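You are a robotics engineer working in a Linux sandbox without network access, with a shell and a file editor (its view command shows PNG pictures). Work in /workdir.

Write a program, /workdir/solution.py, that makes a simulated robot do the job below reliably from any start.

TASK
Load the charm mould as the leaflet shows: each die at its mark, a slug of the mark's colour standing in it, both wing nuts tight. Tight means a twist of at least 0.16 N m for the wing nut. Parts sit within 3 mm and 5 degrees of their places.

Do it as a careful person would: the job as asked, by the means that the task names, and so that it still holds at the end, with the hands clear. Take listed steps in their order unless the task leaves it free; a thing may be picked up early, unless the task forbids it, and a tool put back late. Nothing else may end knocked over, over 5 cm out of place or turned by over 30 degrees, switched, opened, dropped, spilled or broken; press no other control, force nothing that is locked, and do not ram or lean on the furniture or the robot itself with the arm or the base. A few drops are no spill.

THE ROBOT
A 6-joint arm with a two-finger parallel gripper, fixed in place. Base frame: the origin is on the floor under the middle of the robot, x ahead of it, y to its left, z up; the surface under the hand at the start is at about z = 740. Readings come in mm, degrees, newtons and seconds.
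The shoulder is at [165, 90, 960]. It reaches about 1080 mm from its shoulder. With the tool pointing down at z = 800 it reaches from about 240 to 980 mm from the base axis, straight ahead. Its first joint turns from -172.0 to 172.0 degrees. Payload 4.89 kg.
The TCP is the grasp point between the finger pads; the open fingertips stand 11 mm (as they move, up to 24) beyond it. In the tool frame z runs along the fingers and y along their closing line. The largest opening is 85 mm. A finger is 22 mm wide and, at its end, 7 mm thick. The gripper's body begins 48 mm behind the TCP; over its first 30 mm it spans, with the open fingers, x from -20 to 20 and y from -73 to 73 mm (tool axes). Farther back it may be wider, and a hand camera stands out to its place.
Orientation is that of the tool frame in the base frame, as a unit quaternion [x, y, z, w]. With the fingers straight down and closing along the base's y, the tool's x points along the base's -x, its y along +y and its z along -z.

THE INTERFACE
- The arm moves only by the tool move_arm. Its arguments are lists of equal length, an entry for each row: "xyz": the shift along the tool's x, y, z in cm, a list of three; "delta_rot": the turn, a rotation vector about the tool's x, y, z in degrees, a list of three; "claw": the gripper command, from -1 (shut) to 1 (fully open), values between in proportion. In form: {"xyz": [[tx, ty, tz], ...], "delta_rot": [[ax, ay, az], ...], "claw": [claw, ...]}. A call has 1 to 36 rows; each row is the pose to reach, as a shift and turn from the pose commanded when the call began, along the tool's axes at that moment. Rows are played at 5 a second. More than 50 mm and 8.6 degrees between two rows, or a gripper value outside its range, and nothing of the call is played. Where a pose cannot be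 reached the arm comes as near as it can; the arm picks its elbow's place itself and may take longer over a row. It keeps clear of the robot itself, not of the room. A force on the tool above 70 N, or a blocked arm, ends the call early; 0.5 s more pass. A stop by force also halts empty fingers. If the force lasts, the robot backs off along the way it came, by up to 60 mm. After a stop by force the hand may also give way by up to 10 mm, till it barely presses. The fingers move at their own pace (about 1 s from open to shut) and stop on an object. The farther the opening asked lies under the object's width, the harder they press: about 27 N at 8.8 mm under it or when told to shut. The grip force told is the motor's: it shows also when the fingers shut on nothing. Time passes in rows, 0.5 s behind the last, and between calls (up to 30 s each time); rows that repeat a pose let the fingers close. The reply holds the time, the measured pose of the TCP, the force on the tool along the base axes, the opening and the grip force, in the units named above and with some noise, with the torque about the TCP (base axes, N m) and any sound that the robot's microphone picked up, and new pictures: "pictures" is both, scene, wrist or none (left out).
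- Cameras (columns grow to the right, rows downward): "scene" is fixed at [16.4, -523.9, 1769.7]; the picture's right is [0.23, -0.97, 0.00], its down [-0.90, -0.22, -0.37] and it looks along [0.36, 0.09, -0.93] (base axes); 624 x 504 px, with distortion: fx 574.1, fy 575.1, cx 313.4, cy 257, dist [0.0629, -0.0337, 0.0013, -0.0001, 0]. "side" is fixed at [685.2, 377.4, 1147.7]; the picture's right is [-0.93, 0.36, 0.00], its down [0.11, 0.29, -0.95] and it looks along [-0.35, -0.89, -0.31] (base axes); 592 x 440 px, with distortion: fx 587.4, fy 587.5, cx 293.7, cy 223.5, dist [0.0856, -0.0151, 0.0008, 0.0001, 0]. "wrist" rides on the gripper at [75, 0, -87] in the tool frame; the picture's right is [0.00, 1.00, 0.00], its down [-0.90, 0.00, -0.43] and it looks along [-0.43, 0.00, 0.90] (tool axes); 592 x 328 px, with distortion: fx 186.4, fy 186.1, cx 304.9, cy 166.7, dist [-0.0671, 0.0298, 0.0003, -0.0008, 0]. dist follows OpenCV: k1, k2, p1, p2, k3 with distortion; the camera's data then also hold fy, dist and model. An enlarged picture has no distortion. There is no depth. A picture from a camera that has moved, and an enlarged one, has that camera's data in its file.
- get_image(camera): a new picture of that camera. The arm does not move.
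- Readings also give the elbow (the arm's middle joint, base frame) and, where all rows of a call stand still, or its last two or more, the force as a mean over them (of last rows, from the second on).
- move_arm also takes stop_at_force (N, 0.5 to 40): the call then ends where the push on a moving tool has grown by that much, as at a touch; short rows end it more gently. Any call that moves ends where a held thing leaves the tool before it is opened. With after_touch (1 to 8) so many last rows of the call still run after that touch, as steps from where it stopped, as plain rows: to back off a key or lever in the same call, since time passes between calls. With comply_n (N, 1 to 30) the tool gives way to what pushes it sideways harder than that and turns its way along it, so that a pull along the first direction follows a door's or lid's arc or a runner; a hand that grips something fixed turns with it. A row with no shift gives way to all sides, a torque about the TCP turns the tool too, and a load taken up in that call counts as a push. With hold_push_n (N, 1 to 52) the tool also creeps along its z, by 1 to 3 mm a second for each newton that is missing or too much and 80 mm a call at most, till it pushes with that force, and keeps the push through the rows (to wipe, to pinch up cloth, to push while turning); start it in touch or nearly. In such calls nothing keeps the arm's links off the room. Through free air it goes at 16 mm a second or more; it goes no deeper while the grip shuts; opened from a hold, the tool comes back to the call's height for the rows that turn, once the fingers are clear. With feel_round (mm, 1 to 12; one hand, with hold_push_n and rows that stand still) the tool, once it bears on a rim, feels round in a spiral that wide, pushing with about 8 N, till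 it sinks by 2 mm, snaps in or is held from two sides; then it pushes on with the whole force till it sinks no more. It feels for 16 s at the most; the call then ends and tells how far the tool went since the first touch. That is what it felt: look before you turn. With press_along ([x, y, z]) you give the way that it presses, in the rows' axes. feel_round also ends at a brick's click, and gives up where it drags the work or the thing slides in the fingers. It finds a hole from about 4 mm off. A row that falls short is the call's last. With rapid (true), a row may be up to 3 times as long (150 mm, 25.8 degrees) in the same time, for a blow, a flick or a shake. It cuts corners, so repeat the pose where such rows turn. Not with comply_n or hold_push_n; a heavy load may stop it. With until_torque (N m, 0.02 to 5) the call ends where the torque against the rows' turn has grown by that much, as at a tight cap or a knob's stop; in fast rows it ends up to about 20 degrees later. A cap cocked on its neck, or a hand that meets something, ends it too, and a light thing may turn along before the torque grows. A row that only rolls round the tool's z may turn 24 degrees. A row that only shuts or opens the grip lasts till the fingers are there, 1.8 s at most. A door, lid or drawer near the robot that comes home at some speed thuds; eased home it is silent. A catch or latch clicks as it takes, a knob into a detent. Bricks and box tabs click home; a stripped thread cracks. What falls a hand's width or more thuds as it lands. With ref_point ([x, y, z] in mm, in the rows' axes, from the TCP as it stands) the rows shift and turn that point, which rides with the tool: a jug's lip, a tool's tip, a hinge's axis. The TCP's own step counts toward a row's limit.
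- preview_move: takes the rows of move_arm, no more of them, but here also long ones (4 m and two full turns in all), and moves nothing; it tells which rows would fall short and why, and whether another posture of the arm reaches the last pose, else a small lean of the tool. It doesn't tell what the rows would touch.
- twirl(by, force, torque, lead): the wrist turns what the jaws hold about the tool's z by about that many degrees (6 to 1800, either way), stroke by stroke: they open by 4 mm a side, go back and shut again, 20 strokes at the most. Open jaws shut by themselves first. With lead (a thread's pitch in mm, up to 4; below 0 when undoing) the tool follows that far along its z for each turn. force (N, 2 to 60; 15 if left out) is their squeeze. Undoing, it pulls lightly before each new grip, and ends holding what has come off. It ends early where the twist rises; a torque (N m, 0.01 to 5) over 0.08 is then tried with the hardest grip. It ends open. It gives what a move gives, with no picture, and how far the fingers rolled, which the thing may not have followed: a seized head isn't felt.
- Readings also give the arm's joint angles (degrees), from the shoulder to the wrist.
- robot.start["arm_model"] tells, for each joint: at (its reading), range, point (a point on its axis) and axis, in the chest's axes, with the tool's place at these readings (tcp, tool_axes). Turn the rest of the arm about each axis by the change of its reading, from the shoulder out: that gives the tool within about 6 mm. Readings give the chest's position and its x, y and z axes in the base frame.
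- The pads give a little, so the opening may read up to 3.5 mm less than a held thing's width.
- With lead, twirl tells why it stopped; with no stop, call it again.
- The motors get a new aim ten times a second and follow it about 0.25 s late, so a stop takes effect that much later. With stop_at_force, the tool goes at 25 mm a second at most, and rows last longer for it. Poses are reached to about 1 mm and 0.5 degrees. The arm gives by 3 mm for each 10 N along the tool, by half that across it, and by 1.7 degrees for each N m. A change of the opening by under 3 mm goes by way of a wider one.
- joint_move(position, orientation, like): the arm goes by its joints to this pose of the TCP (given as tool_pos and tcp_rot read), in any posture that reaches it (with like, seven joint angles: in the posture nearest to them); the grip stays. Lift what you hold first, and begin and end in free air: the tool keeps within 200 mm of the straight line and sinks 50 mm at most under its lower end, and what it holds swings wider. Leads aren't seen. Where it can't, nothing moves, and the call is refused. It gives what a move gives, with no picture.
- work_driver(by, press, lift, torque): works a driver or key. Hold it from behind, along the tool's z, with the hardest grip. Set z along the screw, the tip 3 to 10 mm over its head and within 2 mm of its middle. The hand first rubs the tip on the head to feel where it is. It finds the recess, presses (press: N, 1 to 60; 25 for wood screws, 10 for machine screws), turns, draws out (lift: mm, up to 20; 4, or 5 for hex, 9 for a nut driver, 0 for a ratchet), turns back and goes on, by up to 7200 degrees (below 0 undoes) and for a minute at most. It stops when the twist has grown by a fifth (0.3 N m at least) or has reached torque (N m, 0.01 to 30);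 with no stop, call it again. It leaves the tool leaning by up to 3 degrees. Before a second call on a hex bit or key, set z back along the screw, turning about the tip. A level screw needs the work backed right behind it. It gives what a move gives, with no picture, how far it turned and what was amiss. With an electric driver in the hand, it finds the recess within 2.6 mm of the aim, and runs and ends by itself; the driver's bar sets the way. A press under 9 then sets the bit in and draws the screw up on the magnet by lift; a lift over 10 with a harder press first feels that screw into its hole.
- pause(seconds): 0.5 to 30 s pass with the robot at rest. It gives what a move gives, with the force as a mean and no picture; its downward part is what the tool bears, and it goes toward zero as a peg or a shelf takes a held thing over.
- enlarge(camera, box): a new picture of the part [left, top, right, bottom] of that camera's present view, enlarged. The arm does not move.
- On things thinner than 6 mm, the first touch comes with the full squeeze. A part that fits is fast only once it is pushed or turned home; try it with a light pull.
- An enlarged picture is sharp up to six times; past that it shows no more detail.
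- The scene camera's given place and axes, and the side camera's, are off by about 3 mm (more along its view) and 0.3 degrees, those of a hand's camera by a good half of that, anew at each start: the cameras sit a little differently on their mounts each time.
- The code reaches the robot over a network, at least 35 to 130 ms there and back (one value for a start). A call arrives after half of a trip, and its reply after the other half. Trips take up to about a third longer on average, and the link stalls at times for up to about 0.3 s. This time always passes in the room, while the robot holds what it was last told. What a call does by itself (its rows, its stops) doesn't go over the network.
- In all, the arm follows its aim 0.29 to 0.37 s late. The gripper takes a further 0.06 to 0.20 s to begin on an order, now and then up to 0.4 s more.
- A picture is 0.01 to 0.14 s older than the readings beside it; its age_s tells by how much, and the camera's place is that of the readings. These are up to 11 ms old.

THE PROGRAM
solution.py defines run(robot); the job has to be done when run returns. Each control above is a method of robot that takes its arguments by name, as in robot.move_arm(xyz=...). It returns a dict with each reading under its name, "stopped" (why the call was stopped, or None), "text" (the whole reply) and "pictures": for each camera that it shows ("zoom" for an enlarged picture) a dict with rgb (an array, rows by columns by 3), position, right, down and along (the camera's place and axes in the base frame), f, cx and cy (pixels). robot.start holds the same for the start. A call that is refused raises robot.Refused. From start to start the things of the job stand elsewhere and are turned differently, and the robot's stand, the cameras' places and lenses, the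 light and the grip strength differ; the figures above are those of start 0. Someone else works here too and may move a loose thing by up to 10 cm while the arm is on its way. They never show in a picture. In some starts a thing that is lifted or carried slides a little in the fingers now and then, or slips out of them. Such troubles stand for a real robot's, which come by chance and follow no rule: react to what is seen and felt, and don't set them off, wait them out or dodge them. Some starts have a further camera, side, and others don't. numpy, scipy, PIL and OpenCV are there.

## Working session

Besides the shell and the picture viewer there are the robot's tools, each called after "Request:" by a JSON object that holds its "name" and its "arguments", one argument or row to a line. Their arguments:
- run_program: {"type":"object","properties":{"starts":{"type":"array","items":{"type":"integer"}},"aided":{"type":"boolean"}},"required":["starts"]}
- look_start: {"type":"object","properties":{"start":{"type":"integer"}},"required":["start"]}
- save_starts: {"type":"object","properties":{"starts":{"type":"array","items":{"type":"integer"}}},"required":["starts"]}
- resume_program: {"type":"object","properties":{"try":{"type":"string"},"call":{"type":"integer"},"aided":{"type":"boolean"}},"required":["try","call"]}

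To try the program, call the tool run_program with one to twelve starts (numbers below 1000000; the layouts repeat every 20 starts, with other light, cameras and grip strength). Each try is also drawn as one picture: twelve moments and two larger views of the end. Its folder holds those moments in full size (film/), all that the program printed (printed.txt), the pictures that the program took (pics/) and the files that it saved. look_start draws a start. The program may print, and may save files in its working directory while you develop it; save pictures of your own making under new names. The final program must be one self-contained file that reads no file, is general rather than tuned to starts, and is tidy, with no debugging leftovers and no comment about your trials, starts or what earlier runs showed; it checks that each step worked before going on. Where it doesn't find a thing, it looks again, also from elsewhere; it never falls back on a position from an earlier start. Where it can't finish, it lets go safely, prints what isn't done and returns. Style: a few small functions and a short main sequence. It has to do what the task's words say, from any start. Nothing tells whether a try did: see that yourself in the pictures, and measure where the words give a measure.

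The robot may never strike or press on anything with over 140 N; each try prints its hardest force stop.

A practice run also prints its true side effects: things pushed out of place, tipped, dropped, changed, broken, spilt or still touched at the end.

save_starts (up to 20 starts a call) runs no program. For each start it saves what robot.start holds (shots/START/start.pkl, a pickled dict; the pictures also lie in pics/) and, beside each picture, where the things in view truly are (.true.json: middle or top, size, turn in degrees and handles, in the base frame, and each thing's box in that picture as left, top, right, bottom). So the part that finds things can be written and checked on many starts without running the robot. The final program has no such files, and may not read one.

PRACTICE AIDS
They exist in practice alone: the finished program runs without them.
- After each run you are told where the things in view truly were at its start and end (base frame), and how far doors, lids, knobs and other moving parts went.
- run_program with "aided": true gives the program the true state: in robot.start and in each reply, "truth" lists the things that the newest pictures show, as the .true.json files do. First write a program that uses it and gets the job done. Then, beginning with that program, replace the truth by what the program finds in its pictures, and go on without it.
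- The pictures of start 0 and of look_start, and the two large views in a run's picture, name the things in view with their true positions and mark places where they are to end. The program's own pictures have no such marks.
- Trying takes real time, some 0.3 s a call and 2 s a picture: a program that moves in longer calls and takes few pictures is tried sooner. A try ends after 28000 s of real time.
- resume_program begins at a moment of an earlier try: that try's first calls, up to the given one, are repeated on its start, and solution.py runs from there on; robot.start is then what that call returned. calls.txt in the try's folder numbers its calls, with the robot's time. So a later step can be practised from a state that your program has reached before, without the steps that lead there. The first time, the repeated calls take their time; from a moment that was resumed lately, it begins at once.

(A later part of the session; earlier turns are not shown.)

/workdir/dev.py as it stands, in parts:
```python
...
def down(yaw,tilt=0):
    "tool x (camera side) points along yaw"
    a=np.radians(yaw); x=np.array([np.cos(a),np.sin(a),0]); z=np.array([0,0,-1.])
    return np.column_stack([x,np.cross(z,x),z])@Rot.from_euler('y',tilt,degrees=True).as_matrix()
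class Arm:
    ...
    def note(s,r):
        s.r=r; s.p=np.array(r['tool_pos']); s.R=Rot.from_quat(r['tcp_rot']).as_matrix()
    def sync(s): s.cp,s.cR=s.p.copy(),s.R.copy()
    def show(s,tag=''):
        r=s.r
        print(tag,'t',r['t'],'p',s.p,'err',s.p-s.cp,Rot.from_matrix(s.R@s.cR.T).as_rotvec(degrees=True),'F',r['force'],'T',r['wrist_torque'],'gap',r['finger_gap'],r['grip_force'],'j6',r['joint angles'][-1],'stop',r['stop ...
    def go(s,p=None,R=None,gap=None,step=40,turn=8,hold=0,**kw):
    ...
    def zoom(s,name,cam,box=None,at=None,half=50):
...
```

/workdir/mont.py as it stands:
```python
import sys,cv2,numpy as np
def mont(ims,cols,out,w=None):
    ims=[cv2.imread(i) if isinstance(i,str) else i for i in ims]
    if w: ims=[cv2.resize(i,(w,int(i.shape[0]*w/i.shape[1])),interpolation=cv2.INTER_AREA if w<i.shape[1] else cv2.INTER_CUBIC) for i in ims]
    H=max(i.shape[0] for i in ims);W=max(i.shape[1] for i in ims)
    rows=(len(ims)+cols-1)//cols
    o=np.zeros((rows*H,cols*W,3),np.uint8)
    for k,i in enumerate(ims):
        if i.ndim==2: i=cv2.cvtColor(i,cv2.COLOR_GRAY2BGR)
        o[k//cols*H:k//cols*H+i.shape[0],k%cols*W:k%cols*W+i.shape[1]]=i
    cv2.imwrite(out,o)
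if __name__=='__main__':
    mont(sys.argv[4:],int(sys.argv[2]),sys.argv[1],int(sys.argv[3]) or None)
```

Request:
{"name": "run_program", "arguments": {
  "starts": [4]
}}

```text
start 4: the program ran to its end; ended at 43 s after 38 calls; force stops 0; side effects: none; picture: runs/006_start4/film.png
truly, at the start (base frame, mm): flower die middle [613.0, 188.0, 751.0], turned -33.0 degrees; plastic slug middle [590.0, -344.0, 751.0], turned -101.0 degrees; star die middle [538.0, 86.0, 751.0], turned -15.0 degrees; plastic slug middle [545.0, -373.0, 751.0], turned -67.0 degrees; heart die middle [655.0, 118.0, 751.0], turned 84.0 degrees; plastic slug middle [580.0, -286.0, 751.0], turned -12.0 degrees; press bar middle [750.0, -147.0, 749.0], turned -116.0 degrees; die spring middle [524.0, -243.0, 752.0], turned 117.0 degrees; die spring middle [523.0, -182.0, 752.0], turned 21.0 degrees; wing nut middle [743.0, -316.0, 750.0], turned -129.0 degrees; wing nut middle [718.0, -411.0, 750.0], turned 39.0 degrees; mould base middle [603.0, -105.0, 792.0], turned -90.0 degrees
truly, at the end (base frame, mm): flower die middle [613.0, 188.0, 751.0], turned -33.0 degrees; plastic slug middle [590.0, -344.0, 751.0], turned -101.0 degrees; star die middle [538.0, 86.0, 751.0], turned -15.0 degrees; plastic slug middle [545.0, -373.0, 751.0], turned -67.0 degrees; heart die middle [655.0, 118.0, 751.0], turned 84.0 degrees; plastic slug middle [580.0, -286.0, 751.0], turned -12.0 degrees; press bar middle [750.0, -147.0, 749.0], turned -116.0 degrees; die spring middle [524.0, -243.0, 752.0], turned 117.0 degrees; die spring middle [523.0, -182.0, 752.0], turned 21.0 degrees; wing nut middle [743.0, -316.0, 750.0], turned -129.0 degrees; wing nut middle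 [718.0, -411.0, 750.0], turned 39.0 degrees; mould base middle [603.0, -105.0, 792.0], turned -90.0 degrees; leaflet middle [933.0, -96.0, 873.0], turned -91.0 degrees
92 -0.72  1.24]
 stay t 9.0 err [ 0.86 -0.41  0.86] [0. 0. 0.] cam [ 0.93 -0.56  1.14]
d20 [14.83 10.77 -8.  ] t 9.9 err [ 1.33  0.72 -0.04] [-0.11  0.11  0.  ] cam [ 1.54  0.42 -0.11]
 stay t 10.8 err [ 1.63  0.32 -0.34] [0. 0. 0.] cam [ 1.82  0.   -0.33]
d20 [-17.93  -8.83   0.59] t 11.7 err [1.16 0.85 1.18] [-0.   -0.11  0.  ] cam [1.28 0.59 1.29]
 stay t 12.7 err [1.16 0.85 0.98] [0.   0.   0.11] cam [1.23 0.66 1.16]
d20 [-17.57  -1.65  -9.41] t 13.6 err [ 0.63 -0.49  0.99] [-0.   -0.11  0.  ] cam [ 0.82 -0.81  1.08]
 stay t 14.5 err [ 0.73 -0.29  0.89] [0. 0. 0.] cam [ 0.9  -0.62  0.97]
d5 [-3.79 -2.82 -1.64] t 15.4 err [ 0.82 -0.48  1.53] [0. 0. 0.] cam [ 1.24 -0.81  1.46]
d5 [ 1.82  4.62 -0.57] t 16.3 err [ 0.3 -1.6  1. ] [0. 0. 0.] cam [ 0.47 -1.74  1.19]
d5 [ 4.38 -2.13  1.13] t 17.2 err [ 0.22 -0.46 -0.23] [0. 0. 0.] cam [ 0.32 -0.56 -0.19]
d2 [ 1.54  0.16 -1.27] t 18.1 err [-0.12 -0.72  0.34] [0. 0. 0.] cam [ 0.06 -1.15  0.34]
d2 [-1.75 -0.87  0.42] t 19.1 err [ 0.63 -0.95 -0.08] [0. 0. 0.] cam [ 0.63 -1.14 -0.07]
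d1 [-0.97 -0.2  -0.15] t 20.0 err [ 0.7  -0.65 -0.03] [0. 0. 0.] cam [ 0.7  -0.85  0.09]
d1 [0.79 0.31 0.52] t 20.9 err [-0.3  -0.07 -0.45] [0. 0. 0.] cam [ 0.21 -0.31 -0.33]
d0.5 [-0.32 -0.06  0.38] t 21.8 err [ 0.02 -0.01 -0.83] [0. 0. 0.] cam [ 0.53 -0.23 -0.72]
d0.5 [ 0.3  -0.25  0.31] t 22.7 err [-0.28  0.25 -0.24] [0. 0. 0.] cam [ 0.    0.11 -0.03]
d0.2 [0.17 0.1  0.03] t 23.6 err [-0.45  0.15 -0.27] [0. 0. 0.] cam [-0.17  0.02 -0.07]
d0.2 [-0.03  0.12  0.16] t 24.5 err [-0.43  0.03 -0.43] [0. 0. 0.] cam [-0.14 -0.1  -0.23]
r30 t 26.3 err [-0.33 -0.57 -0.33] [0.   0.   0.09] cam [-0.36 -0.81 -0.22]
r5 t 27.4 err [-0.33 -0.57 -0.33] [0.   0.   0.09] cam [-0.25 -0.93 -0.29]
r1 t 28.5 err [-0.53 -0.77  0.37] [0.   0.   0.11] cam [-0.07 -0.57  0.52]
r0.3 t 29.8 err [-0.53 -0.77  0.27] [ 0.    0.   -0.06] cam [ 0.02 -1.11  0.5 ]
r0.3 t 30.9 err [-0.53 -0.77  0.27] [0.   0.   0.24] cam [ 0.02 -1.11  0.5 ]
slow t 32.8 err [ 0.27 -0.67 -0.03] [0.   0.   0.24] cam [ 0.6  -1.09 -0.12]
slow t 34.7 err [0.07 0.83 0.07] [0.   0.   0.24] cam [ 0.21  0.59 -0.01]
slow t 36.6 err [-0.83  0.33 -0.13] [0.   0.   0.24] cam [-0.6   0.33 -0.23]
guard t 37.9 err [-1.03 -0.37 -0.23] [0.   0.   0.24] cam [-0.77 -0.77 -0.31]
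guard t 39.2 err [-0.83  0.23  0.07] [0.   0.   0.24] cam [-0.69  0.11  0.29]
guard t 41.1 err [-0.53  0.03  0.57] [0.   0.   0.24] cam [-0.28 -0.36  0.77]
guard t 43.1 err [ 0.87 -0.07  0.07] [0.   0.   0.24] cam [ 1.08 -0.27  0.27]
```

```bash
cd /workdir; head -20 runs/006_start4/printed.txt
```

```text
long t 2.1 err [-0.5  0.6  2.1] [-0.11  0.11  0.  ] cam [-0.42  0.19  2.31]
 stay t 3.0 err [-0.6  0.1  2.2] [0.   0.   0.11] cam [-0.4  -0.25  2.42]
 stay t 4.0 err [-0.6  0.2  2.2] [0.   0.   0.11] cam [-0.41 -0.25  2.41]
 stay t 4.9 err [-0.6  0.1  2.2] [0.   0.   0.11] cam [-0.41 -0.26  2.41]
taken
d60 [ 11.33 -11.9   57.71] t 6.0 err [-0.43 -0.6   1.59] [0. 0. 0.] cam [-0.03 -0.63  1.71]
 stay t 7.0 err [-0.43 -0.6   1.49] [0. 0. 0.] cam [-0.06 -0.62  1.59]
d60 [  9.61 -49.09  33.14] t 8.1 err [ 0.86 -0.51  0.96] [ 0.11 -0.    0.  ] cam [ 0.92 -0.72  1.24]
 stay t 9.0 err [ 0.86 -0.41  0.86] [0. 0. 0.] cam [ 0.93 -0.56  1.14]
d20 [14.83 10.77 -8.  ] t 9.9 err [ 1.33  0.72 -0.04] [-0.11  0.11  0.  ] cam [ 1.54  0.42 -0.11]
 stay t 10.8 err [ 1.63  0.32 -0.34] [0. 0. 0.] cam [ 1.82  0.   -0.33]
d20 [-17.93  -8.83   0.59] t 11.7 err [1.16 0.85 1.18] [-0.   -0.11  0.  ] cam [1.28 0.59 1.29]
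 stay t 12.7 err [1.16 0.85 0.98] [0.   0.   0.11] cam [1.23 0.66 1.16]
d20 [-17.57  -1.65  -9.41] t 13.6 err [ 0.63 -0.49  0.99] [-0.   -0.11  0.  ] cam [ 0.82 -0.81  1.08]
 stay t 14.5 err [ 0.73 -0.29  0.89] [0. 0. 0.] cam [ 0.9  -0.62  0.97]
d5 [-3.79 -2.82 -1.64] t 15.4 err [ 0.82 -0.48  1.53] [0. 0. 0.] cam [ 1.24 -0.81  1.46]
d5 [ 1.82  4.62 -0.57] t 16.3 err [ 0.3 -1.6  1. ] [0. 0. 0.] cam [ 0.47 -1.74  1.19]
d5 [ 4.38 -2.13  1.13] t 17.2 err [ 0.22 -0.46 -0.23] [0. 0. 0.] cam [ 0.32 -0.56 -0.19]
d2 [ 1.54  0.16 -1.27] t 18.1 err [-0.12 -0.72  0.34] [0. 0. 0.] cam [ 0.06 -1.15  0.34]
d2 [-1.75 -0.87  0.42] t 19.1 err [ 0.63 -0.95 -0.08] [0. 0. 0.] cam [ 0.63 -1.14 -0.07]
```

```bash
cd /workdir; cat >> dev.py <<'EOF'

def tip(g): return 24.3-57.15*(1-np.sqrt(1-((g/2-6.2)/57.15)**2))
def yaw_of(R): return np.degrees(np.arctan2(R[1,0],R[0,0]))
def j1(p): return np.degrees(np.arctan2(p[1],p[0]-60)-np.arcsin(133.3/np.hypot(p[0]-60,p[1])))
class A2(Arm):
    def to(s,p=None,yaw=None,gap=None,step=40,**kw):
        s.sync(); p=s.p if p is None else np.array(p,float)
        y0=yaw_of(s.R); yaw=y0 if yaw is None else yaw
        y0=j1(s.p)+(y0-j1(s.p))%360; y1=j1(p)+(yaw-j1(p))%360
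        n=int(abs(y1-y0)//150)+1; p0=s.p.copy()
        for i in range(1,n+1):
            s.sync(); s.go(p0+(p-p0)*i/n,down(y0+(y1-y0)*i/n),gap=gap,step=step,**kw)
    def fine(s,p,yaw,tol=.3,n=6):
        s.to(p,yaw,hold=1)
        for i in range(n):
            if np.linalg.norm((s.p-p)[:2])<tol and abs(s.p[2]-p[2])<.7: break
            s.to(p,yaw)
    def rel(s,d,**kw):
        s.sync(); s.go(s.p+d,**kw)
    def truth(s,name,near):
        T=s.robot.get_image(camera='wrist')['truth']
        T=[t for t in T if name in t['name']]
        if not T: return None
        t=min(T,key=lambda t:np.linalg.norm(np.array(t['centre'])-near)); return t['name'],t['centre'],t['yaw'],t['tilt'],t['foot_top_z']
EOF
cat > solution.py <<'EOF'
import sys; sys.path.insert(0,'/workdir')
from dev import *
def run(robot):
    a=A2(robot)
    T=robot.start['truth']
    M=np.array([603,-105,740.]); my=-90
    ex=np.array([0,-1,0.]);ey=np.array([1,0,0.])
    def at(x,y,z): return M+ex*x+ey*y+[0,0,z]
    HI=900
    def pick(tag,c,yaw,w,tipz,op=16):
        a.to([*a.p[:2],HI]); a.to([c[0],c[1],HI],yaw,gap=w+op)
        z=740+tipz+tip(w)
        a.fine([c[0],c[1],z+30],yaw); a.zoom(tag+'_pre','wrist',at=c,half=50 if tag!='bar' else 200)
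        a.to([c[0],c[1],z],yaw,stop_at_force=8); a.fine([c[0],c[1],z],yaw); a.show(tag+' down')
        a.go(gap=0); a.show(tag+' grip')
        a.to([c[0],c[1],HI],step=20); a.show(tag+' up')
        a.zoom(tag+'_held','wrist',at=a.p-[0,0,15],half=50 if tag!='bar' else 280)
        print(a.truth(tag.split('_')[0],a.p))
    def place(tag,p,yaw,zup,zend,w,F=5):
        a.to([p[0],p[1],HI],yaw); a.fine([p[0],p[1],zup],yaw,.25); a.show(tag+' above')
        a.zoom(tag+'_above','wrist',at=a.p-[0,0,25],half=70 if tag!='bar' else 280)
        a.to([p[0],p[1],zend],yaw,stop_at_force=F,step=3); a.show(tag+' contact')
        a.robot.pause(seconds=.5)
        a.zoom(tag+'_in','wrist',at=a.p-[0,0,25],half=70 if tag!='bar' else 280)
        if w:
            a.go(gap=w+10); a.show(tag+' open')
            a.to([p[0],p[1],HI]); print(a.truth(tag.split('_')[0],p))
    for n,x in [('flower die',-56),('star die',0),('heart die',56)]:
        t=[t for t in T if t['name']==n][0]
        f=min([0,180],key=lambda f:abs((t['yaw']+f-180+180)%360-180))
        pick(n,np.array(t['centre']),t['yaw']+f,42,12)
        place(n,at(x,8,0),my+f,740+20+12+22.3+4,740+10+12+22.3-3,42)
    for i,(c,x) in enumerate([([590,-344,751],-56),([545,-373,751],0),([580,-286,751],56)]):
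        pick(f'slug_{i}',np.array(c),180,14,12)
        place(f'slug_{i}',at(x,8,0),90 if x>0 else -90,740+38+12+24.3+4,740+22+12+24.3-3,14,3)
    t=[t for t in T if t['name']=='press bar'][0]
    pick('bar',np.array(t['centre']),t['yaw'],36,5)
    place('bar',at(0,8,0),my,740+104-6+5+23.1+4,740+40+5+23.1,36,8)
    for i,(c,x) in enumerate([([524,-243,752],-100),([523,-182,752],100)]):
        pick(f'spring_{i}',np.array(c),90,20,10)
        place(f'spring_{i}',at(x,8,0),180,740+104+10+24.2+4,740+55+10+24.2,20)
    a.to(at(0,-40,180),180); a.zoom('all','wrist',at=at(0,0,50),half=140); a.zoom('alls','side',at=at(0,0,50),half=80)
    t=[t for t in T if t['name']=='wing nut'][0]
    pick('nut_0',np.array(t['centre']),t['yaw']-90,39,5)
    place('nut_0',at(100,8,0),180,740+104+5+22.6+4,740+104+5+22.6-6,0,4)
    a.zoom('nuts','side',at=at(100,8,100),half=40)
EOF
```

```text
(no output)
```

Request:
{"name": "run_program", "arguments": {
  "starts": [4],
  "aided": true
}}

```text
start 4: the program ran to its end; ended at 370 s after 344 calls; force stops 0; side effects: md nut is still touched; picture: runs/007_start4/film.png
truly, at the start (base frame, mm): flower die middle [613.0, 188.0, 751.0], turned -33.0 degrees; plastic slug middle [590.0, -344.0, 751.0], turned -101.0 degrees; star die middle [538.0, 86.0, 751.0], turned -15.0 degrees; plastic slug middle [545.0, -373.0, 751.0], turned -67.0 degrees; heart die middle [655.0, 118.0, 751.0], turned 84.0 degrees; plastic slug middle [580.0, -286.0, 751.0], turned -12.0 degrees; press bar middle [750.0, -147.0, 749.0], turned -116.0 degrees; die spring middle [524.0, -243.0, 752.0], turned 117.0 degrees; die spring middle [523.0, -182.0, 752.0], turned 21.0 degrees; wing nut middle [743.0, -316.0, 750.0],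 turned -129.0 degrees; wing nut middle [718.0, -411.0, 750.0], turned 39.0 degrees; mould base middle [603.0, -105.0, 792.0], turned -90.0 degrees
truly, at the end (base frame, mm): flower die middle [610.0, -49.0, 765.0], turned -90.0 degrees; plastic slug middle [612.0, -49.0, 781.0], turned -11.0 degrees; star die middle [610.0, -105.0, 765.0], turned -90.0 degrees; plastic slug middle [611.0, -106.0, 781.0], turned 23.0 degrees; heart die middle [611.0, -161.0, 765.0], turned -90.0 degrees; plastic slug middle [612.0, -162.0, 781.0], turned -102.0 degrees; press bar middle [611.0, -105.0, 801.0], turned -90.0 degrees; die spring middle [610.0, -5.0, 822.0], turned -162.0 degrees; die spring middle [610.0, -205.0, 822.0], turned 112.0 degrees; wing nut middle [611.0, -205.0, 853.0], turned -90.0 degrees; wing nut middle [718.0, -411.0, 750.0], turned 39.0 degrees; mould base middle [604.0, -105.0, 792.0], turned -90.0 degrees; leaflet middle [933.0, -96.0, 873.0], turned -91.0 degrees
s far along as the tool got
spring_0 open t 296.0 p [611.3  -4.6 870. ] err [ 0.3  0.4 40.8] [-0.34  0.23  0.11] F [0.3, -0.1, -0.4] T [-0.01, -0.01, 0.01] gap 29.5 0.0 j6 -14.5 stop None
('die spring', [610.0, -5.0, 822.0], -162.0, 0, [810.0, 835.0])
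spring_1 down t 316.6 p [ 523.  -181.9  774.4] err [0.   0.1  0.23] [ 0.    0.16 -0.16] F [-0.4, 0.0, -0.2] T [-0.01, 0.01, -0.02] gap 35.6 0.0 j6 53.2 stop None
spring_1 grip t 318.1 p [ 523.4 -182.   773.8] err [ 0.4   0.   -0.37] [ 0.    0.16 -0.16] F [0.2, 0.2, 0.1] T [0.01, -0.03, -0.01] gap 18.3 33.7 j6 53.2 stop None
spring_1 up t 320.2 p [ 522.9 -182.   901.6] err [-0.1  0.   1.6] [ 0.    0.16 -0.  ] F [-0.2, -0.5, -0.3] T [-0.01, -0.04, 0.01] gap 18.3 34.0 j6 53.2 stop None
('die spring', [523.0, -182.0, 881.0], 21.0, 0, [868.0, 893.0])
spring_1 above t 330.0 p [ 611.5 -204.4  881.9] err [ 0.5  0.6 -0.3] [ 0.23 -0.11  0.  ] F [0.1, -0.5, -0.3] T [-0.05, 0.01, 0.01] gap 18.3 34.4 j6 -33.6 stop None
spring_1 contact t 333.7 p [ 610.7 -205.3  843.2] err [-0.3 -0.3 14. ] [-0.11  0.34  0.  ] F [0.2, -0.7, 1.4] T [0.01, -0.01, 0.01] gap 18.3 33.9 j6 -33.5 stop stopped in row 15: the force on the tool changed by as much as was asked; the commanded pose now lies on the row's line, as far along as the tool got
spring_1 open t 336.1 p [ 610.7 -205.3  843.2] err [-0.3 -0.3 14. ] [-0.11  0.34  0.  ] F [0.3, 0.8, -0.4] T [0.01, 0.01, 0.02] gap 29.7 0.1 j6 -33.5 stop None
('die spring', [610.0, -205.0, 822.0], 112.0, 0, [810.0, 835.0])
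nut_0 down t 354.6 p [ 743.2 -316.2  767.5] err [ 0.2  -0.2  -0.23] [-0.11  0.04  0.36] F [0.2, 0.4, -0.8] T [-0.01, -0.05, -0.03] gap 55.6 0.2 j6 3.6 stop None
nut_0 grip t 356.8 p [ 743.2 -316.2  767.6] err [ 0.2  -0.2  -0.13] [-0.11  0.04  0.36] F [-0.7, -1.4, 0.5] T [0.0, 0.01, -0.01] gap 38.3 34.1 j6 3.6 stop None
nut_0 up t 358.9 p [ 743.6 -317.9  900.6] err [ 0.6 -1.9  0.6] [ 0.32 -0.11  0.11] F [-0.1, 0.6, 0.4] T [0.01, -0.03, -0.01] gap 38.3 33.9 j6 3.3 stop None
('wing nut', [743.0, -318.0, 883.0], -129.0, 1, [873.0, 893.0])
nut_0 above t 367.2 p [ 611.3 -205.   875.6] err [0.3 0.  0. ] [-0.   -0.23  0.34] F [-0.4, 0.1, 0.3] T [0.0, 0.0, -0.01] gap 38.3 33.4 j6 -33.9 stop None
nut_0 contact t 368.7 p [ 611.1 -204.7  870.7] err [0.1 0.3 5.1] [-0.   -0.11  0.34] F [0.9, 0.3, 0.4] T [0.01, 0.02, 0.02] gap 38.3 33.4 j6 -33.8 stop stopped in row 4: the force on the tool changed by as much as was asked; the commanded pose now lies on the row's line, as far along as the tool got
```

```bash
cd /workdir; grep -vE ' (down|up|open) t' runs/007_start4/printed.txt | sed -E 's/ err \[[^]]*\] \[[^]]*\]//; s/j6 [-0-9.]*//' | cut -c1-220; tail -3 runs/007_start4/calls.txt | cut -c1-300
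```

```text
flower die grip t 22.6 p [613.  188.4 774.2] F [0.1, -0.6, -0.3] T [0.02, -0.02, 0.0] gap 42.0 33.9  stop None
('flower die', [614.0, 189.0, 877.0], -33.0, 1, [866.0, 888.0])
flower die above t 34.1 p [611.  -48.7 798.7] F [0.5, -0.1, -2.6] T [0.01, 0.0, -0.01] gap 42.0 33.5  stop None
flower die contact t 35.5 p [611.1 -48.8 793.2] F [-0.5, 0.2, -3.0] T [0.02, 0.04, 0.0] gap 42.0 33.6  stop stopped in row 4: the force on the tool changed by as much as was asked; the commanded pose now lies on the row'
('flower die', [610.0, -49.0, 765.0], -90.0, 0, [754.0, 776.0])
star die grip t 58.5 p [538.   85.9 774.7] F [1.4, -0.4, 0.6] T [-0.01, 0.03, 0.03] gap 41.9 33.9  stop None
('star die', [538.0, 86.0, 877.0], -15.0, 1, [865.0, 888.0])
star die above t 70.4 p [ 611.1 -105.4  798.3] F [0.2, 0.1, -2.6] T [0.0, 0.01, 0.01] gap 41.9 33.4  stop None
star die contact t 71.8 p [ 611.1 -105.4  793.6] F [0.1, -0.8, -2.2] T [0.01, 0.0, 0.03] gap 41.9 33.1  stop stopped in row 4: the force on the tool changed by as much as was asked; the commanded pose now lies on the row
('star die', [610.0, -105.0, 765.0], -90.0, 0, [754.0, 776.0])
heart die grip t 95.3 p [655.  117.9 773.8] F [-0.8, -0.9, -0.1] T [0.01, 0.01, -0.03] gap 42.0 33.4  stop None
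('heart die', [655.0, 119.0, 877.0], 84.0, 0, [866.0, 888.0])
heart die above t 106.7 p [ 611.1 -161.   798.1] F [-0.9, 0.2, -2.5] T [-0.03, 0.02, 0.02] gap 42.0 33.9  stop None
heart die contact t 108.6 p [ 610.1 -161.   787.6] F [1.7, 0.0, -2.9] T [-0.03, -0.01, 0.0] gap 42.0 33.5  stop stopped in row 6: the force on the tool changed by as much as was asked; the commanded pose now lies on the 
('heart die', [610.0, -161.0, 765.0], -90.0, 0, [754.0, 776.0])
slug_0 grip t 128.7 p [ 590.1 -344.   776.8] F [-0.5, 0.5, -0.2] T [-0.01, 0.0, -0.03] gap 13.6 33.4  stop None
('plastic slug', [590.0, -345.0, 874.0], -101.0, 1, [863.0, 886.0])
slug_0 above t 141.0 p [611.4 -48.5 818.2] F [0.0, 0.3, 0.0] T [-0.01, 0.01, -0.03] gap 13.6 34.2  stop None
slug_0 contact t 142.9 p [611.2 -48.8 806.9] F [-0.3, -1.1, 1.2] T [-0.03, 0.01, -0.03] gap 13.6 33.5  stop stopped in row 6: the force on the tool changed by as much as was asked; the commanded pose now lies on the row'
('plastic slug', [611.0, -49.0, 781.0], -11.0, 0, [770.0, 792.0])
slug_1 grip t 164.0 p [ 545.3 -373.1  776.5] F [0.7, 0.7, -0.1] T [0.0, 0.01, 0.0] gap 14.2 34.5  stop None
('plastic slug', [543.0, -373.0, 874.0], -67.0, 1, [863.0, 886.0])
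slug_1 above t 171.7 p [ 611.1 -104.8  817.8] F [0.5, -0.8, -0.8] T [0.02, 0.02, -0.02] gap 14.2 33.5  stop None
slug_1 contact t 173.6 p [ 610.7 -105.4  806.5] F [-0.2, 0.1, 0.9] T [0.0, 0.01, -0.01] gap 14.2 33.8  stop stopped in row 6: the force on the tool changed by as much as was asked; the commanded pose now lies on the row'
('plastic slug', [611.0, -106.0, 781.0], 23.0, 0, [770.0, 792.0])
slug_2 grip t 195.6 p [ 579.3 -286.5  775.4] F [-0.1, 0.0, 0.5] T [-0.01, 0.02, 0.02] gap 13.9 33.8  stop None
('plastic slug', [581.0, -284.0, 876.0], -12.0, 1, [865.0, 887.0])
slug_2 above t 207.8 p [ 610.7 -160.4  818.6] F [-0.2, 0.4, -0.2] T [0.01, 0.01, -0.01] gap 13.9 34.2  stop None
slug_2 contact t 209.8 p [ 611.5 -160.6  805.5] F [0.3, 0.2, 0.7] T [0.04, -0.01, 0.0] gap 13.9 33.8  stop stopped in row 7: the force on the tool changed by as much as was asked; the commanded pose now lies on the row's
('plastic slug', [611.0, -162.0, 781.0], -102.0, 0, [770.0, 792.0])
bar grip t 236.4 p [ 750.8 -147.3  768.2] F [0.4, 0.3, -0.4] T [-0.04, -0.01, -0.03] gap 36.0 33.5  stop None
('press bar', [750.0, -148.0, 882.0], -116.0, 0, [873.0, 891.0])
bar above t 246.8 p [ 610.7 -104.6  869.6] F [0.2, 0.0, -3.3] T [0.01, 0.02, 0.01] gap 36.0 33.9  stop None
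bar contact t 251.5 p [ 611.2 -105.1  820.2] F [0.3, 0.3, -2.8] T [-0.01, 0.0, 0.04] gap 36.0 33.8  stop stopped in row 20: the force on the tool changed by as much as was asked; the commanded pose now lies on the row's 
('press bar', [611.0, -105.0, 801.0], -90.0, 0, [792.0, 810.0])
spring_0 grip t 279.1 p [ 524.1 -243.3  774.1] F [-0.1, -0.6, -0.2] T [-0.01, 0.02, -0.01] gap 18.3 33.8  stop None
('die spring', [524.0, -245.0, 880.0], 113.0, 0, [867.0, 892.0])
spring_0 above t 291.0 p [610.5  -4.2 882.8] F [0.5, -0.2, 0.2] T [-0.02, 0.04, 0.03] gap 18.3 33.9  stop None
spring_0 contact t 292.9 p [611.1  -4.4 869.8] F [-0.5, 0.4, 0.2] T [0.0, -0.09, 0.0] gap 18.3 33.4  stop stopped in row 6: the force on the tool changed by as much as was asked; the commanded pose now lies on the row's 
('die spring', [610.0, -5.0, 822.0], -162.0, 0, [810.0, 835.0])
spring_1 grip t 318.1 p [ 523.4 -182.   773.8] F [0.2, 0.2, 0.1] T [0.01, -0.03, -0.01] gap 18.3 33.7  stop None
('die spring', [523.0, -182.0, 881.0], 21.0, 0, [868.0, 893.0])
spring_1 above t 330.0 p [ 611.5 -204.4  881.9] F [0.1, -0.5, -0.3] T [-0.05, 0.01, 0.01] gap 18.3 34.4  stop None
spring_1 contact t 333.7 p [ 610.7 -205.3  843.2] F [0.2, -0.7, 1.4] T [0.01, -0.01, 0.01] gap 18.3 33.9  stop stopped in row 15: the force on the tool changed by as much as was asked; the commanded pose now lies on the 
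('die spring', [610.0, -205.0, 822.0], 112.0, 0, [810.0, 835.0])
nut_0 grip t 356.8 p [ 743.2 -316.2  767.6] F [-0.7, -1.4, 0.5] T [0.0, 0.01, -0.01] gap 38.3 34.1  stop None
('wing nut', [743.0, -318.0, 883.0], -129.0, 1, [873.0, 893.0])
nut_0 above t 367.2 p [ 611.3 -205.   875.6] F [-0.4, 0.1, 0.3] T [0.0, 0.0, -0.01] gap 38.3 33.4  stop None
nut_0 contact t 368.7 p [ 611.1 -204.7  870.7] F [0.9, 0.3, 0.4] T [0.01, 0.02, 0.02] gap 38.3 33.4  stop stopped in row 4: the force on the tool changed by as much as was asked; the commanded pose now lies on the row's 
342 369.7 s pause
343 369.8 s enlarge
344 369.9 s enlarge
```

```bash
cd /workdir; cat > solution.py <<'EOF'
import sys; sys.path.insert(0,'/workdir')
from dev import *
class W:
    def __init__(s,r): s.r=r
def run(robot):
    r=robot.pause(seconds=.5); robot.start.update(r)
    a=A2(robot); a.gap=0
    S=np.array([611,-205,844.])
    for i in range(6):
        r=robot.twirl(by=720,force=15,torque=0.2,lead=1.25); a.note(r); a.sync()
        print([l for l in r['text'].split('\n') if not l.startswith(('chest','elbow','joint','tcp'))])
        print(a.truth('nut',S))
        a.zoom(f'n{i}','wrist',at=S,half=50)
        if 'twist' in str(r['stopped']) : break
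EOF
```

```text
(no output)
```

Request:
{"name": "resume_program", "arguments": {
  "try": "007_start4",
  "call": 344,
  "aided": true
}}

```text
start 4: the program ran to its end; ended at 547 s after 13 calls; force stops 0; side effects: none; picture: runs/008_start4/film.png
truly, at the start (base frame, mm): flower die middle [613.0, 188.0, 751.0], turned -33.0 degrees; plastic slug middle [590.0, -344.0, 751.0], turned -101.0 degrees; star die middle [538.0, 86.0, 751.0], turned -15.0 degrees; plastic slug middle [545.0, -373.0, 751.0], turned -67.0 degrees; heart die middle [655.0, 118.0, 751.0], turned 84.0 degrees; plastic slug middle [580.0, -286.0, 751.0], turned -12.0 degrees; press bar middle [750.0, -147.0, 749.0], turned -116.0 degrees; die spring middle [524.0, -243.0, 752.0], turned 117.0 degrees; die spring middle [523.0, -182.0, 752.0], turned 21.0 degrees; wing nut middle [743.0, -316.0, 750.0], turned -129.0 degrees; wing nut middle [718.0, -411.0, 750.0], turned 39.0 degrees; mould base middle [603.0, -105.0, 792.0], turned -90.0 degrees
truly, at the end (base frame, mm): flower die middle [611.0, -49.0, 765.0], turned -90.0 degrees; plastic slug middle [613.0, -49.0, 781.0], turned -12.0 degrees; star die middle [611.0, -105.0, 765.0], turned -90.0 degrees; plastic slug middle [612.0, -106.0, 781.0], turned 23.0 degrees; heart die middle [611.0, -161.0, 765.0], turned -90.0 degrees; plastic slug middle [613.0, -160.0, 781.0], turned -102.0 degrees; press bar middle [611.0, -105.0, 801.0], turned -90.0 degrees; die spring middle [524.0, -243.0, 752.0], turned 117.0 degrees; die spring middle [611.0, -205.0, 822.0], turned 109.0 degrees; wing nut middle [611.0, -205.0, 846.0], turned -90.0 degrees; wing nut middle [718.0, -411.0, 750.0],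 turned 39.0 degrees; mould base middle [604.0, -105.0, 792.0], turned -90.0 degrees; leaflet middle [933.0, -96.0, 873.0], turned -91.0 degrees
['t: 413.9', 'tool_pos: [611.5, -204.8, 863.1]', 'force: [-0.2, -0.8, -0.5]', 'mean force: [-0.07, -0.02, 0.0]', 'wrist_torque: [-0.02, 0.0, -0.02]', 'finger_gap: 56.8', 'grip_force: 0.1', 'fingers rolled: 720.0', 'strokes: 5']
('wing nut', [611.0, -205.0, 851.0], -90.0, 0, [841.0, 861.0])
['t: 467.2', 'tool_pos: [611.3, -204.8, 862.3]', 'force: [-0.4, -0.1, -0.3]', 'mean force: [0.02, -0.21, -0.25]', 'wrist_torque: [0.0, -0.01, -0.02]', 'finger_gap: 57.2', 'grip_force: 0.2', 'fingers rolled: 720.0', 'strokes: 5']
('wing nut', [611.0, -205.0, 848.0], -90.0, 0, [838.0, 858.0])
['t: 535.3', 'tool_pos: [611.2, -205.0, 858.2]', 'force: [-0.6, 0.7, 1.5]', 'mean force: [0.05, -0.67, 1.42]', 'wrist_torque: [0.01, -0.07, 0.09]', 'finger_gap: 16.6', 'grip_force: 34.3', 'fingers rolled: 667.0', 'strokes: 5', 'stopped: the grip shut on nothing']
('wing nut', [611.0, -205.0, 846.0], -83.0, 0, [836.0, 856.0])
['t: 546.9', 'tool_pos: [611.1, -205.1, 858.6]', 'force: [-0.1, 0.1, 0.5]', 'mean force: [-0.09, 0.04, 0.06]', 'wrist_torque: [0.03, 0.01, 0.04]', 'finger_gap: 24.8', 'grip_force: 0.1', 'fingers rolled: 1.0', 'strokes: 2', 'stopped: the twist at the wrist rose to the torque asked for']
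('wing nut', [611.0, -205.0, 846.0], -90.0, 0, [836.0, 856.0])
```

```bash
cd /workdir; ls runs; R=runs/007_start4; python3 mont.py v/a.png 4 470 $R/{star\ die_pre,star\ die_held,star\ die_above,star\ die_in,slug_1_pre,slug_1_held,slug_1_above,slug_1_in,bar_pre,bar_held,bar_above,bar_in,spring_1_pre,spring_1_held,spring_1_above,spring_1_in,nut_0_pre,nut_0_held,nut_0_above,all}.png
```

```text
002_start0
003_start0
004_start4
005_start4
006_start4
007_start4
008_start4
```

View /workdir/v/a.png

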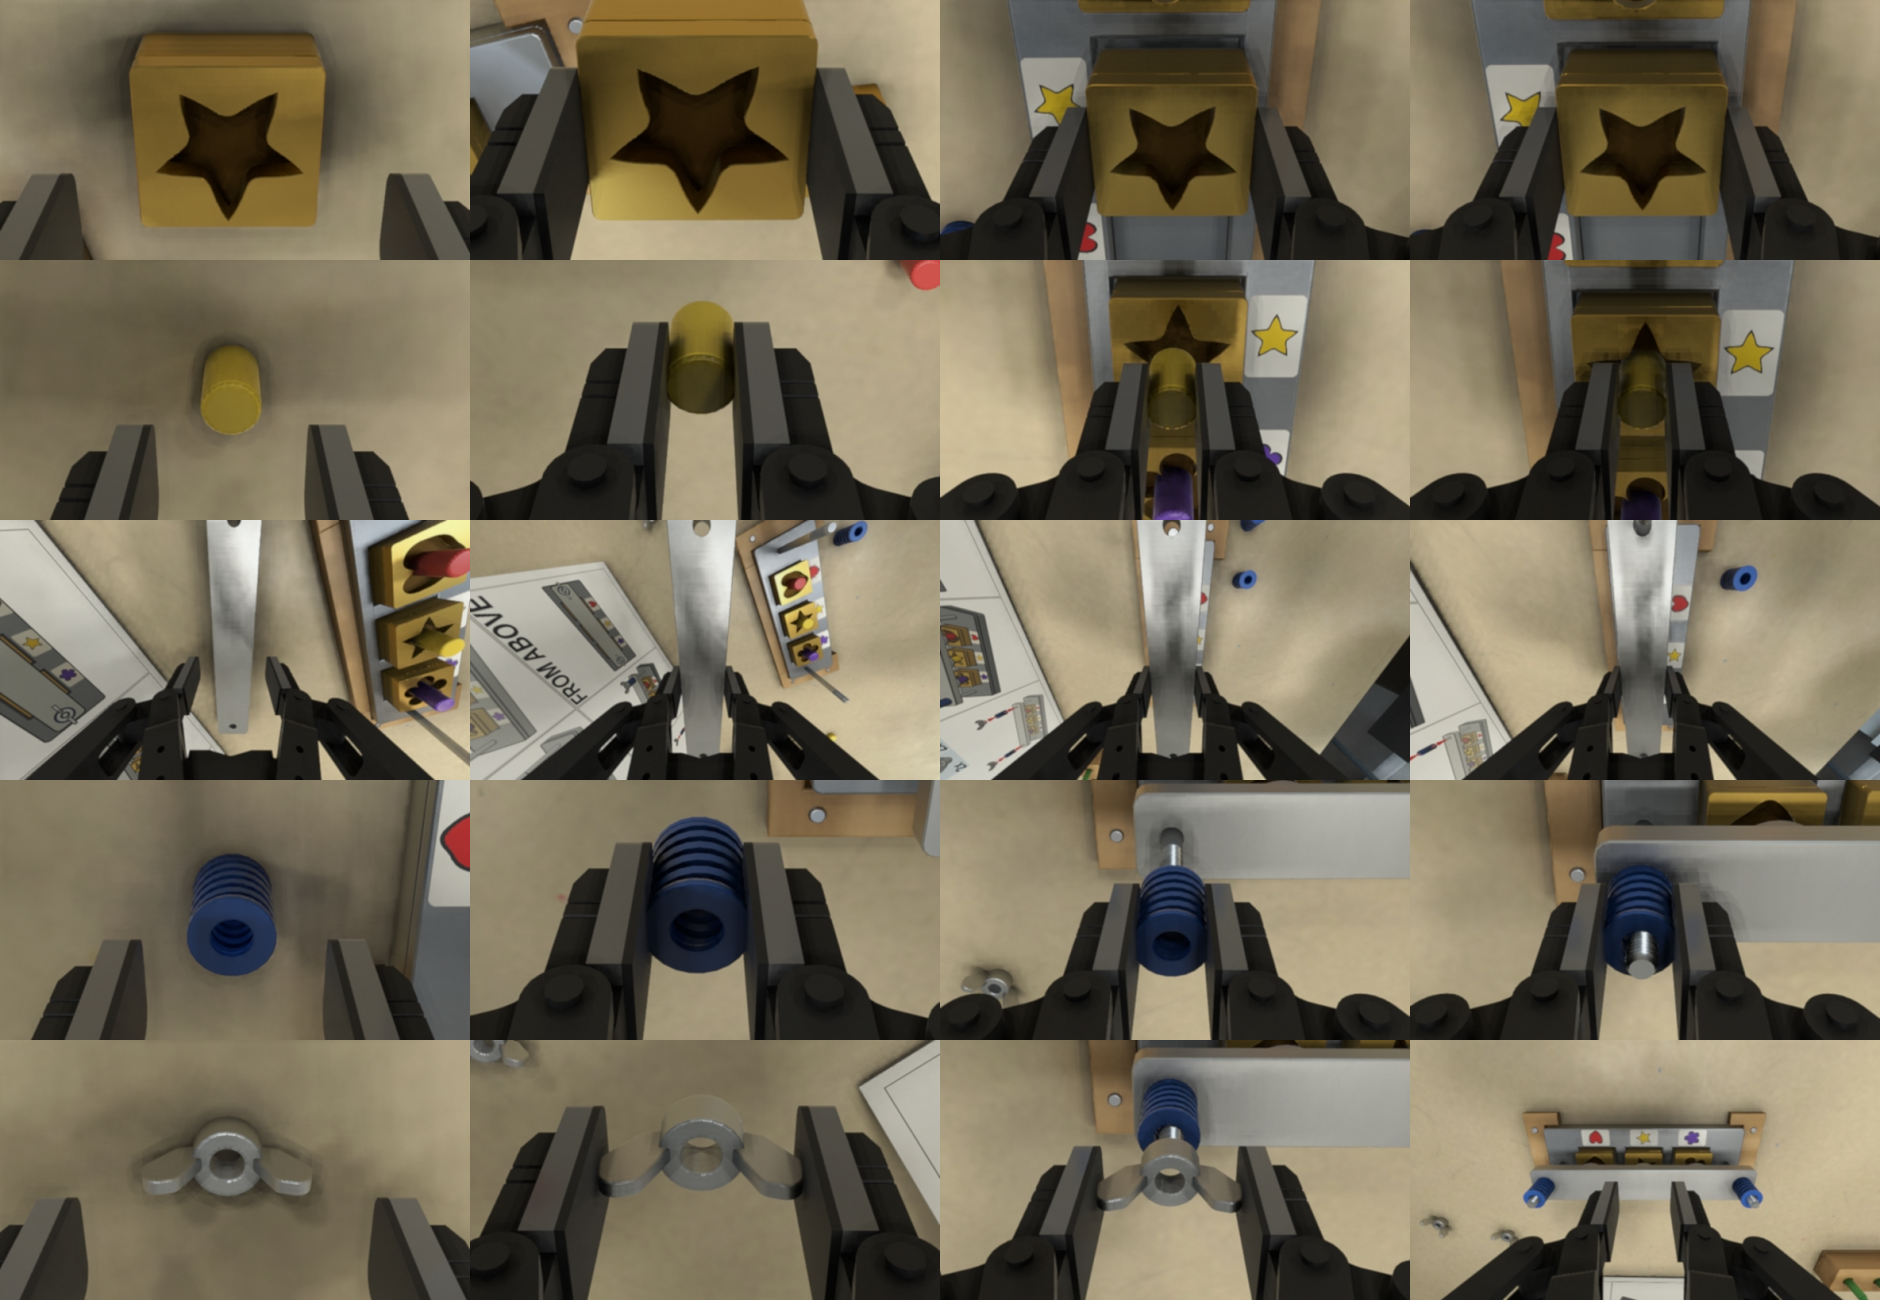

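```bash
cd /workdir; cat > solution.py <<'EOF'
import sys; sys.path.insert(0,'/workdir')
from dev import *
def roll(a,deg,dz,claw,step=20,**kw):
    n=int(np.ceil(abs(deg)/step))
    a.note(a.robot.move_arm(xyz=[[0,0,dz/10*(i+1)/n] for i in range(n)],delta_rot=[[0,0,deg*(i+1)/n] for i in range(n)],claw=[claw]*n,**kw))
def run(robot):
    r=robot.pause(seconds=.5); robot.start.update(r)
    a=A2(robot); a.gap=0
    S=np.array([611,-205,844.])
    def sh(t): r=a.r; print(t,r['t'],a.p,round(yaw_of(a.R),1),r['force'],r['wrist_torque'],r['finger_gap'],r['stopped'],[l for l in r['text'].split('\n') if l.startswith('sound')])
    sh('s')
    for i in range(20):
        y0=yaw_of(a.R)
        roll(a,180,.625,-1,until_torque=.1); sh(f'fwd{i}')
        if a.r['stopped']: break
        roll(a,0.01,0,50/42.5-1); 
        if i%3==0: print(a.truth('nut',S))
        roll(a,-180,0,50/42.5-1)
        roll(a,0.01,0,-1); roll(a,0.01,0,-1); sh(' grip')
    print(a.r['text'])
    print(a.truth('nut',S))
    for i in range(30):
        roll(a,4,0,-1)
        print(i,round(yaw_of(a.R),1),np.mean([robot.pause(seconds=.5)['wrist_torque'][2] for k in range(2)]).round(3),a.r['wrist_torque'],a.r['force'],a.r['finger_gap'],[l for l in a.r['text'].split('\n') if 'sound' in l or 'heard' in l], a.truth('nut',S)[1:] if i%3==0 else '')
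EOF
```

```text
(no output)
```

Request:
{"name": "resume_program", "arguments": {
  "try": "007_start4",
  "call": 344,
  "aided": true
}}

```text
start 4: the program ran to its end; ended at 568 s after 162 calls; force stops 0; side effects: md nut is still touched; picture: runs/009_start4/film.png
truly, at the start (base frame, mm): flower die middle [613.0, 188.0, 751.0], turned -33.0 degrees; plastic slug middle [590.0, -344.0, 751.0], turned -101.0 degrees; star die middle [538.0, 86.0, 751.0], turned -15.0 degrees; plastic slug middle [545.0, -373.0, 751.0], turned -67.0 degrees; heart die middle [655.0, 118.0, 751.0], turned 84.0 degrees; plastic slug middle [580.0, -286.0, 751.0], turned -12.0 degrees; press bar middle [750.0, -147.0, 749.0], turned -116.0 degrees; die spring middle [524.0, -243.0, 752.0], turned 117.0 degrees; die spring middle [523.0, -182.0, 752.0], turned 21.0 degrees; wing nut middle [743.0, -316.0, 750.0], turned -129.0 degrees; wing nut middle [718.0, -411.0, 750.0], turned 39.0 degrees; mould base middle [603.0, -105.0, 792.0], turned -90.0 degrees
truly, at the end (base frame, mm): flower die middle [609.0, -50.0, 765.0], turned -90.0 degrees; plastic slug middle [611.0, -50.0, 781.0], turned -12.0 degrees; star die middle [610.0, -106.0, 765.0], turned -90.0 degrees; plastic slug middle [611.0, -107.0, 781.0], turned 23.0 degrees; heart die middle [610.0, -161.0, 765.0], turned -90.0 degrees; plastic slug middle [611.0, -161.0, 781.0], turned -102.0 degrees; press bar middle [609.0, -106.0, 801.0], turned -90.0 degrees; die spring middle [524.0, -243.0, 752.0], turned 117.0 degrees; die spring middle [608.0, -206.0, 823.0], turned 112.0 degrees; wing nut middle [609.0, -206.0, 846.0], turned -54.0 degrees; wing nut middle [718.0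, -411.0, 750.0], turned 39.0 degrees; mould base middle [602.0, -106.0, 792.0], turned -90.0 degrees; leaflet middle [933.0, -96.0, 873.0], turned -91.0 degrees
]
stopped in row 9: the torque grew by the amount asked; the commanded pose is now the measured one
('wing nut', [611.0, -205.0, 846.0], -76.0, 0, [836.0, 856.0])
0 12.2 0.195 [-0.02, 0.04, 0.21] [0.7, 0.3, 0.3] 38.2 [] ([611.0, -205.0, 846.0], -79.0, 0, [836.0, 856.0])
1 8.5 0.215 [0.01, 0.03, 0.28] [0.5, 0.5, -0.2] 38.2 [] 
2 4.4 0.26 [0.01, 0.01, 0.3] [-0.3, -1.0, -0.3] 38.2 [] 
3 0.5 0.205 [0.02, -0.04, 0.24] [0.7, 0.1, -0.4] 38.2 [] ([611.0, -205.0, 846.0], -90.0, 0, [836.0, 856.0])
4 -3.3 0.2 [0.03, -0.04, 0.34] [-1.0, -0.3, 0.4] 38.2 [] 
5 -7.7 0.135 [-0.08, 0.42, 0.14] [-3.2, -3.6, -0.1] 38.2 [] 
6 -12.1 -0.005 [-0.06, 0.22, 0.13] [-1.4, -3.1, -0.2] 38.1 [] ([611.0, -205.0, 846.0], -90.0, 0, [836.0, 856.0])
7 -16.2 -0.115 [0.02, 0.01, 0.05] [-0.3, -2.6, -1.4] 37.5 [] 
8 -20.3 -0.25 [-0.02, 0.09, -0.07] [-2.6, -4.0, -0.4] 37.3 [] 
9 -24.8 -0.305 [-0.07, 0.29, -0.24] [-1.7, -3.9, 0.2] 36.5 [] ([611.0, -205.0, 846.0], -90.0, 0, [836.0, 856.0])
10 -28.5 -0.325 [-0.04, -0.08, -0.19] [-0.5, -3.6, -0.5] 35.2 [] 
11 -29.5 -0.24 [-0.12, -0.04, -0.23] [2.4, -1.3, 0.6] 34.7 [] 
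12 -29.5 -0.23 [-0.11, -0.05, -0.27] [4.0, 2.3, -0.6] 34.7 [] ([611.0, -205.0, 846.0], -90.0, 0, [836.0, 856.0])
13 -29.9 -0.29 [-0.04, -0.04, -0.24] [3.4, 5.5, -0.5] 34.7 [] 
14 -29.9 -0.31 [-0.03, -0.05, -0.32] [7.5, 4.8, -0.3] 34.7 [] 
15 -30.3 -0.295 [0.04, -0.08, -0.28] [7.3, 8.4, 0.0] 34.7 [] ([611.0, -205.0, 846.0], -89.0, 0, [836.0, 856.0])
16 -30.3 -0.325 [0.12, -0.06, -0.32] [5.4, 10.4, 0.6] 34.0 [] 
17 -30.1 0.0 [0.2, -0.05, -0.04] [5.4, 13.5, 0.8] 16.0 [] 
18 -30.1 -0.005 [0.2, -0.03, 0.01] [4.2, 12.6, 1.1] 16.0 [] ([610.0, -206.0, 846.0], -55.0, 0, [836.0, 856.0])
19 -30.4 -0.015 [0.17, -0.02, -0.01] [7.6, 16.6, 2.2] 16.0 [] 
20 -30.5 0.0 [0.21, -0.09, -0.05] [7.2, 20.1, 3.4] 16.0 [] 
21 -30.5 -0.01 [0.31, -0.1, -0.02] [9.7, 20.0, 2.0] 16.0 [] ([610.0, -206.0, 846.0], -55.0, 0, [836.0, 856.0])
22 -30.7 -0.005 [0.31, -0.07, 0.02] [10.5, 21.7, 1.9] 16.0 [] 
23 -30.7 -0.02 [0.32, -0.11, -0.02] [14.2, 24.4, 0.6] 16.0 [] 
24 -30.9 0.0 [0.33, -0.16, 0.02] [14.2, 26.6, 0.2] 16.0 [] ([610.0, -206.0, 846.0], -55.0, 0, [836.0, 856.0])
25 -31.0 0.0 [0.34, -0.22, -0.01] [14.5, 26.7, 0.1] 16.0 [] 
26 -31.2 0.0 [0.33, -0.23, 0.0] [15.6, 28.6, -0.1] 16.0 [] 
27 -31.3 0.0 [0.36, -0.21, 0.01] [17.0, 31.5, 0.2] 16.0 [] ([610.0, -206.0, 846.0], -54.0, 0, [836.0, 856.0])
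28 -31.3 0.025 [0.39, -0.28, 0.02] [17.7, 34.1, 0.2] 16.0 [] 
29 -31.5 0.01 [0.34, -0.34, 0.03] [19.9, 35.0, 0.9] 16.0 []
```

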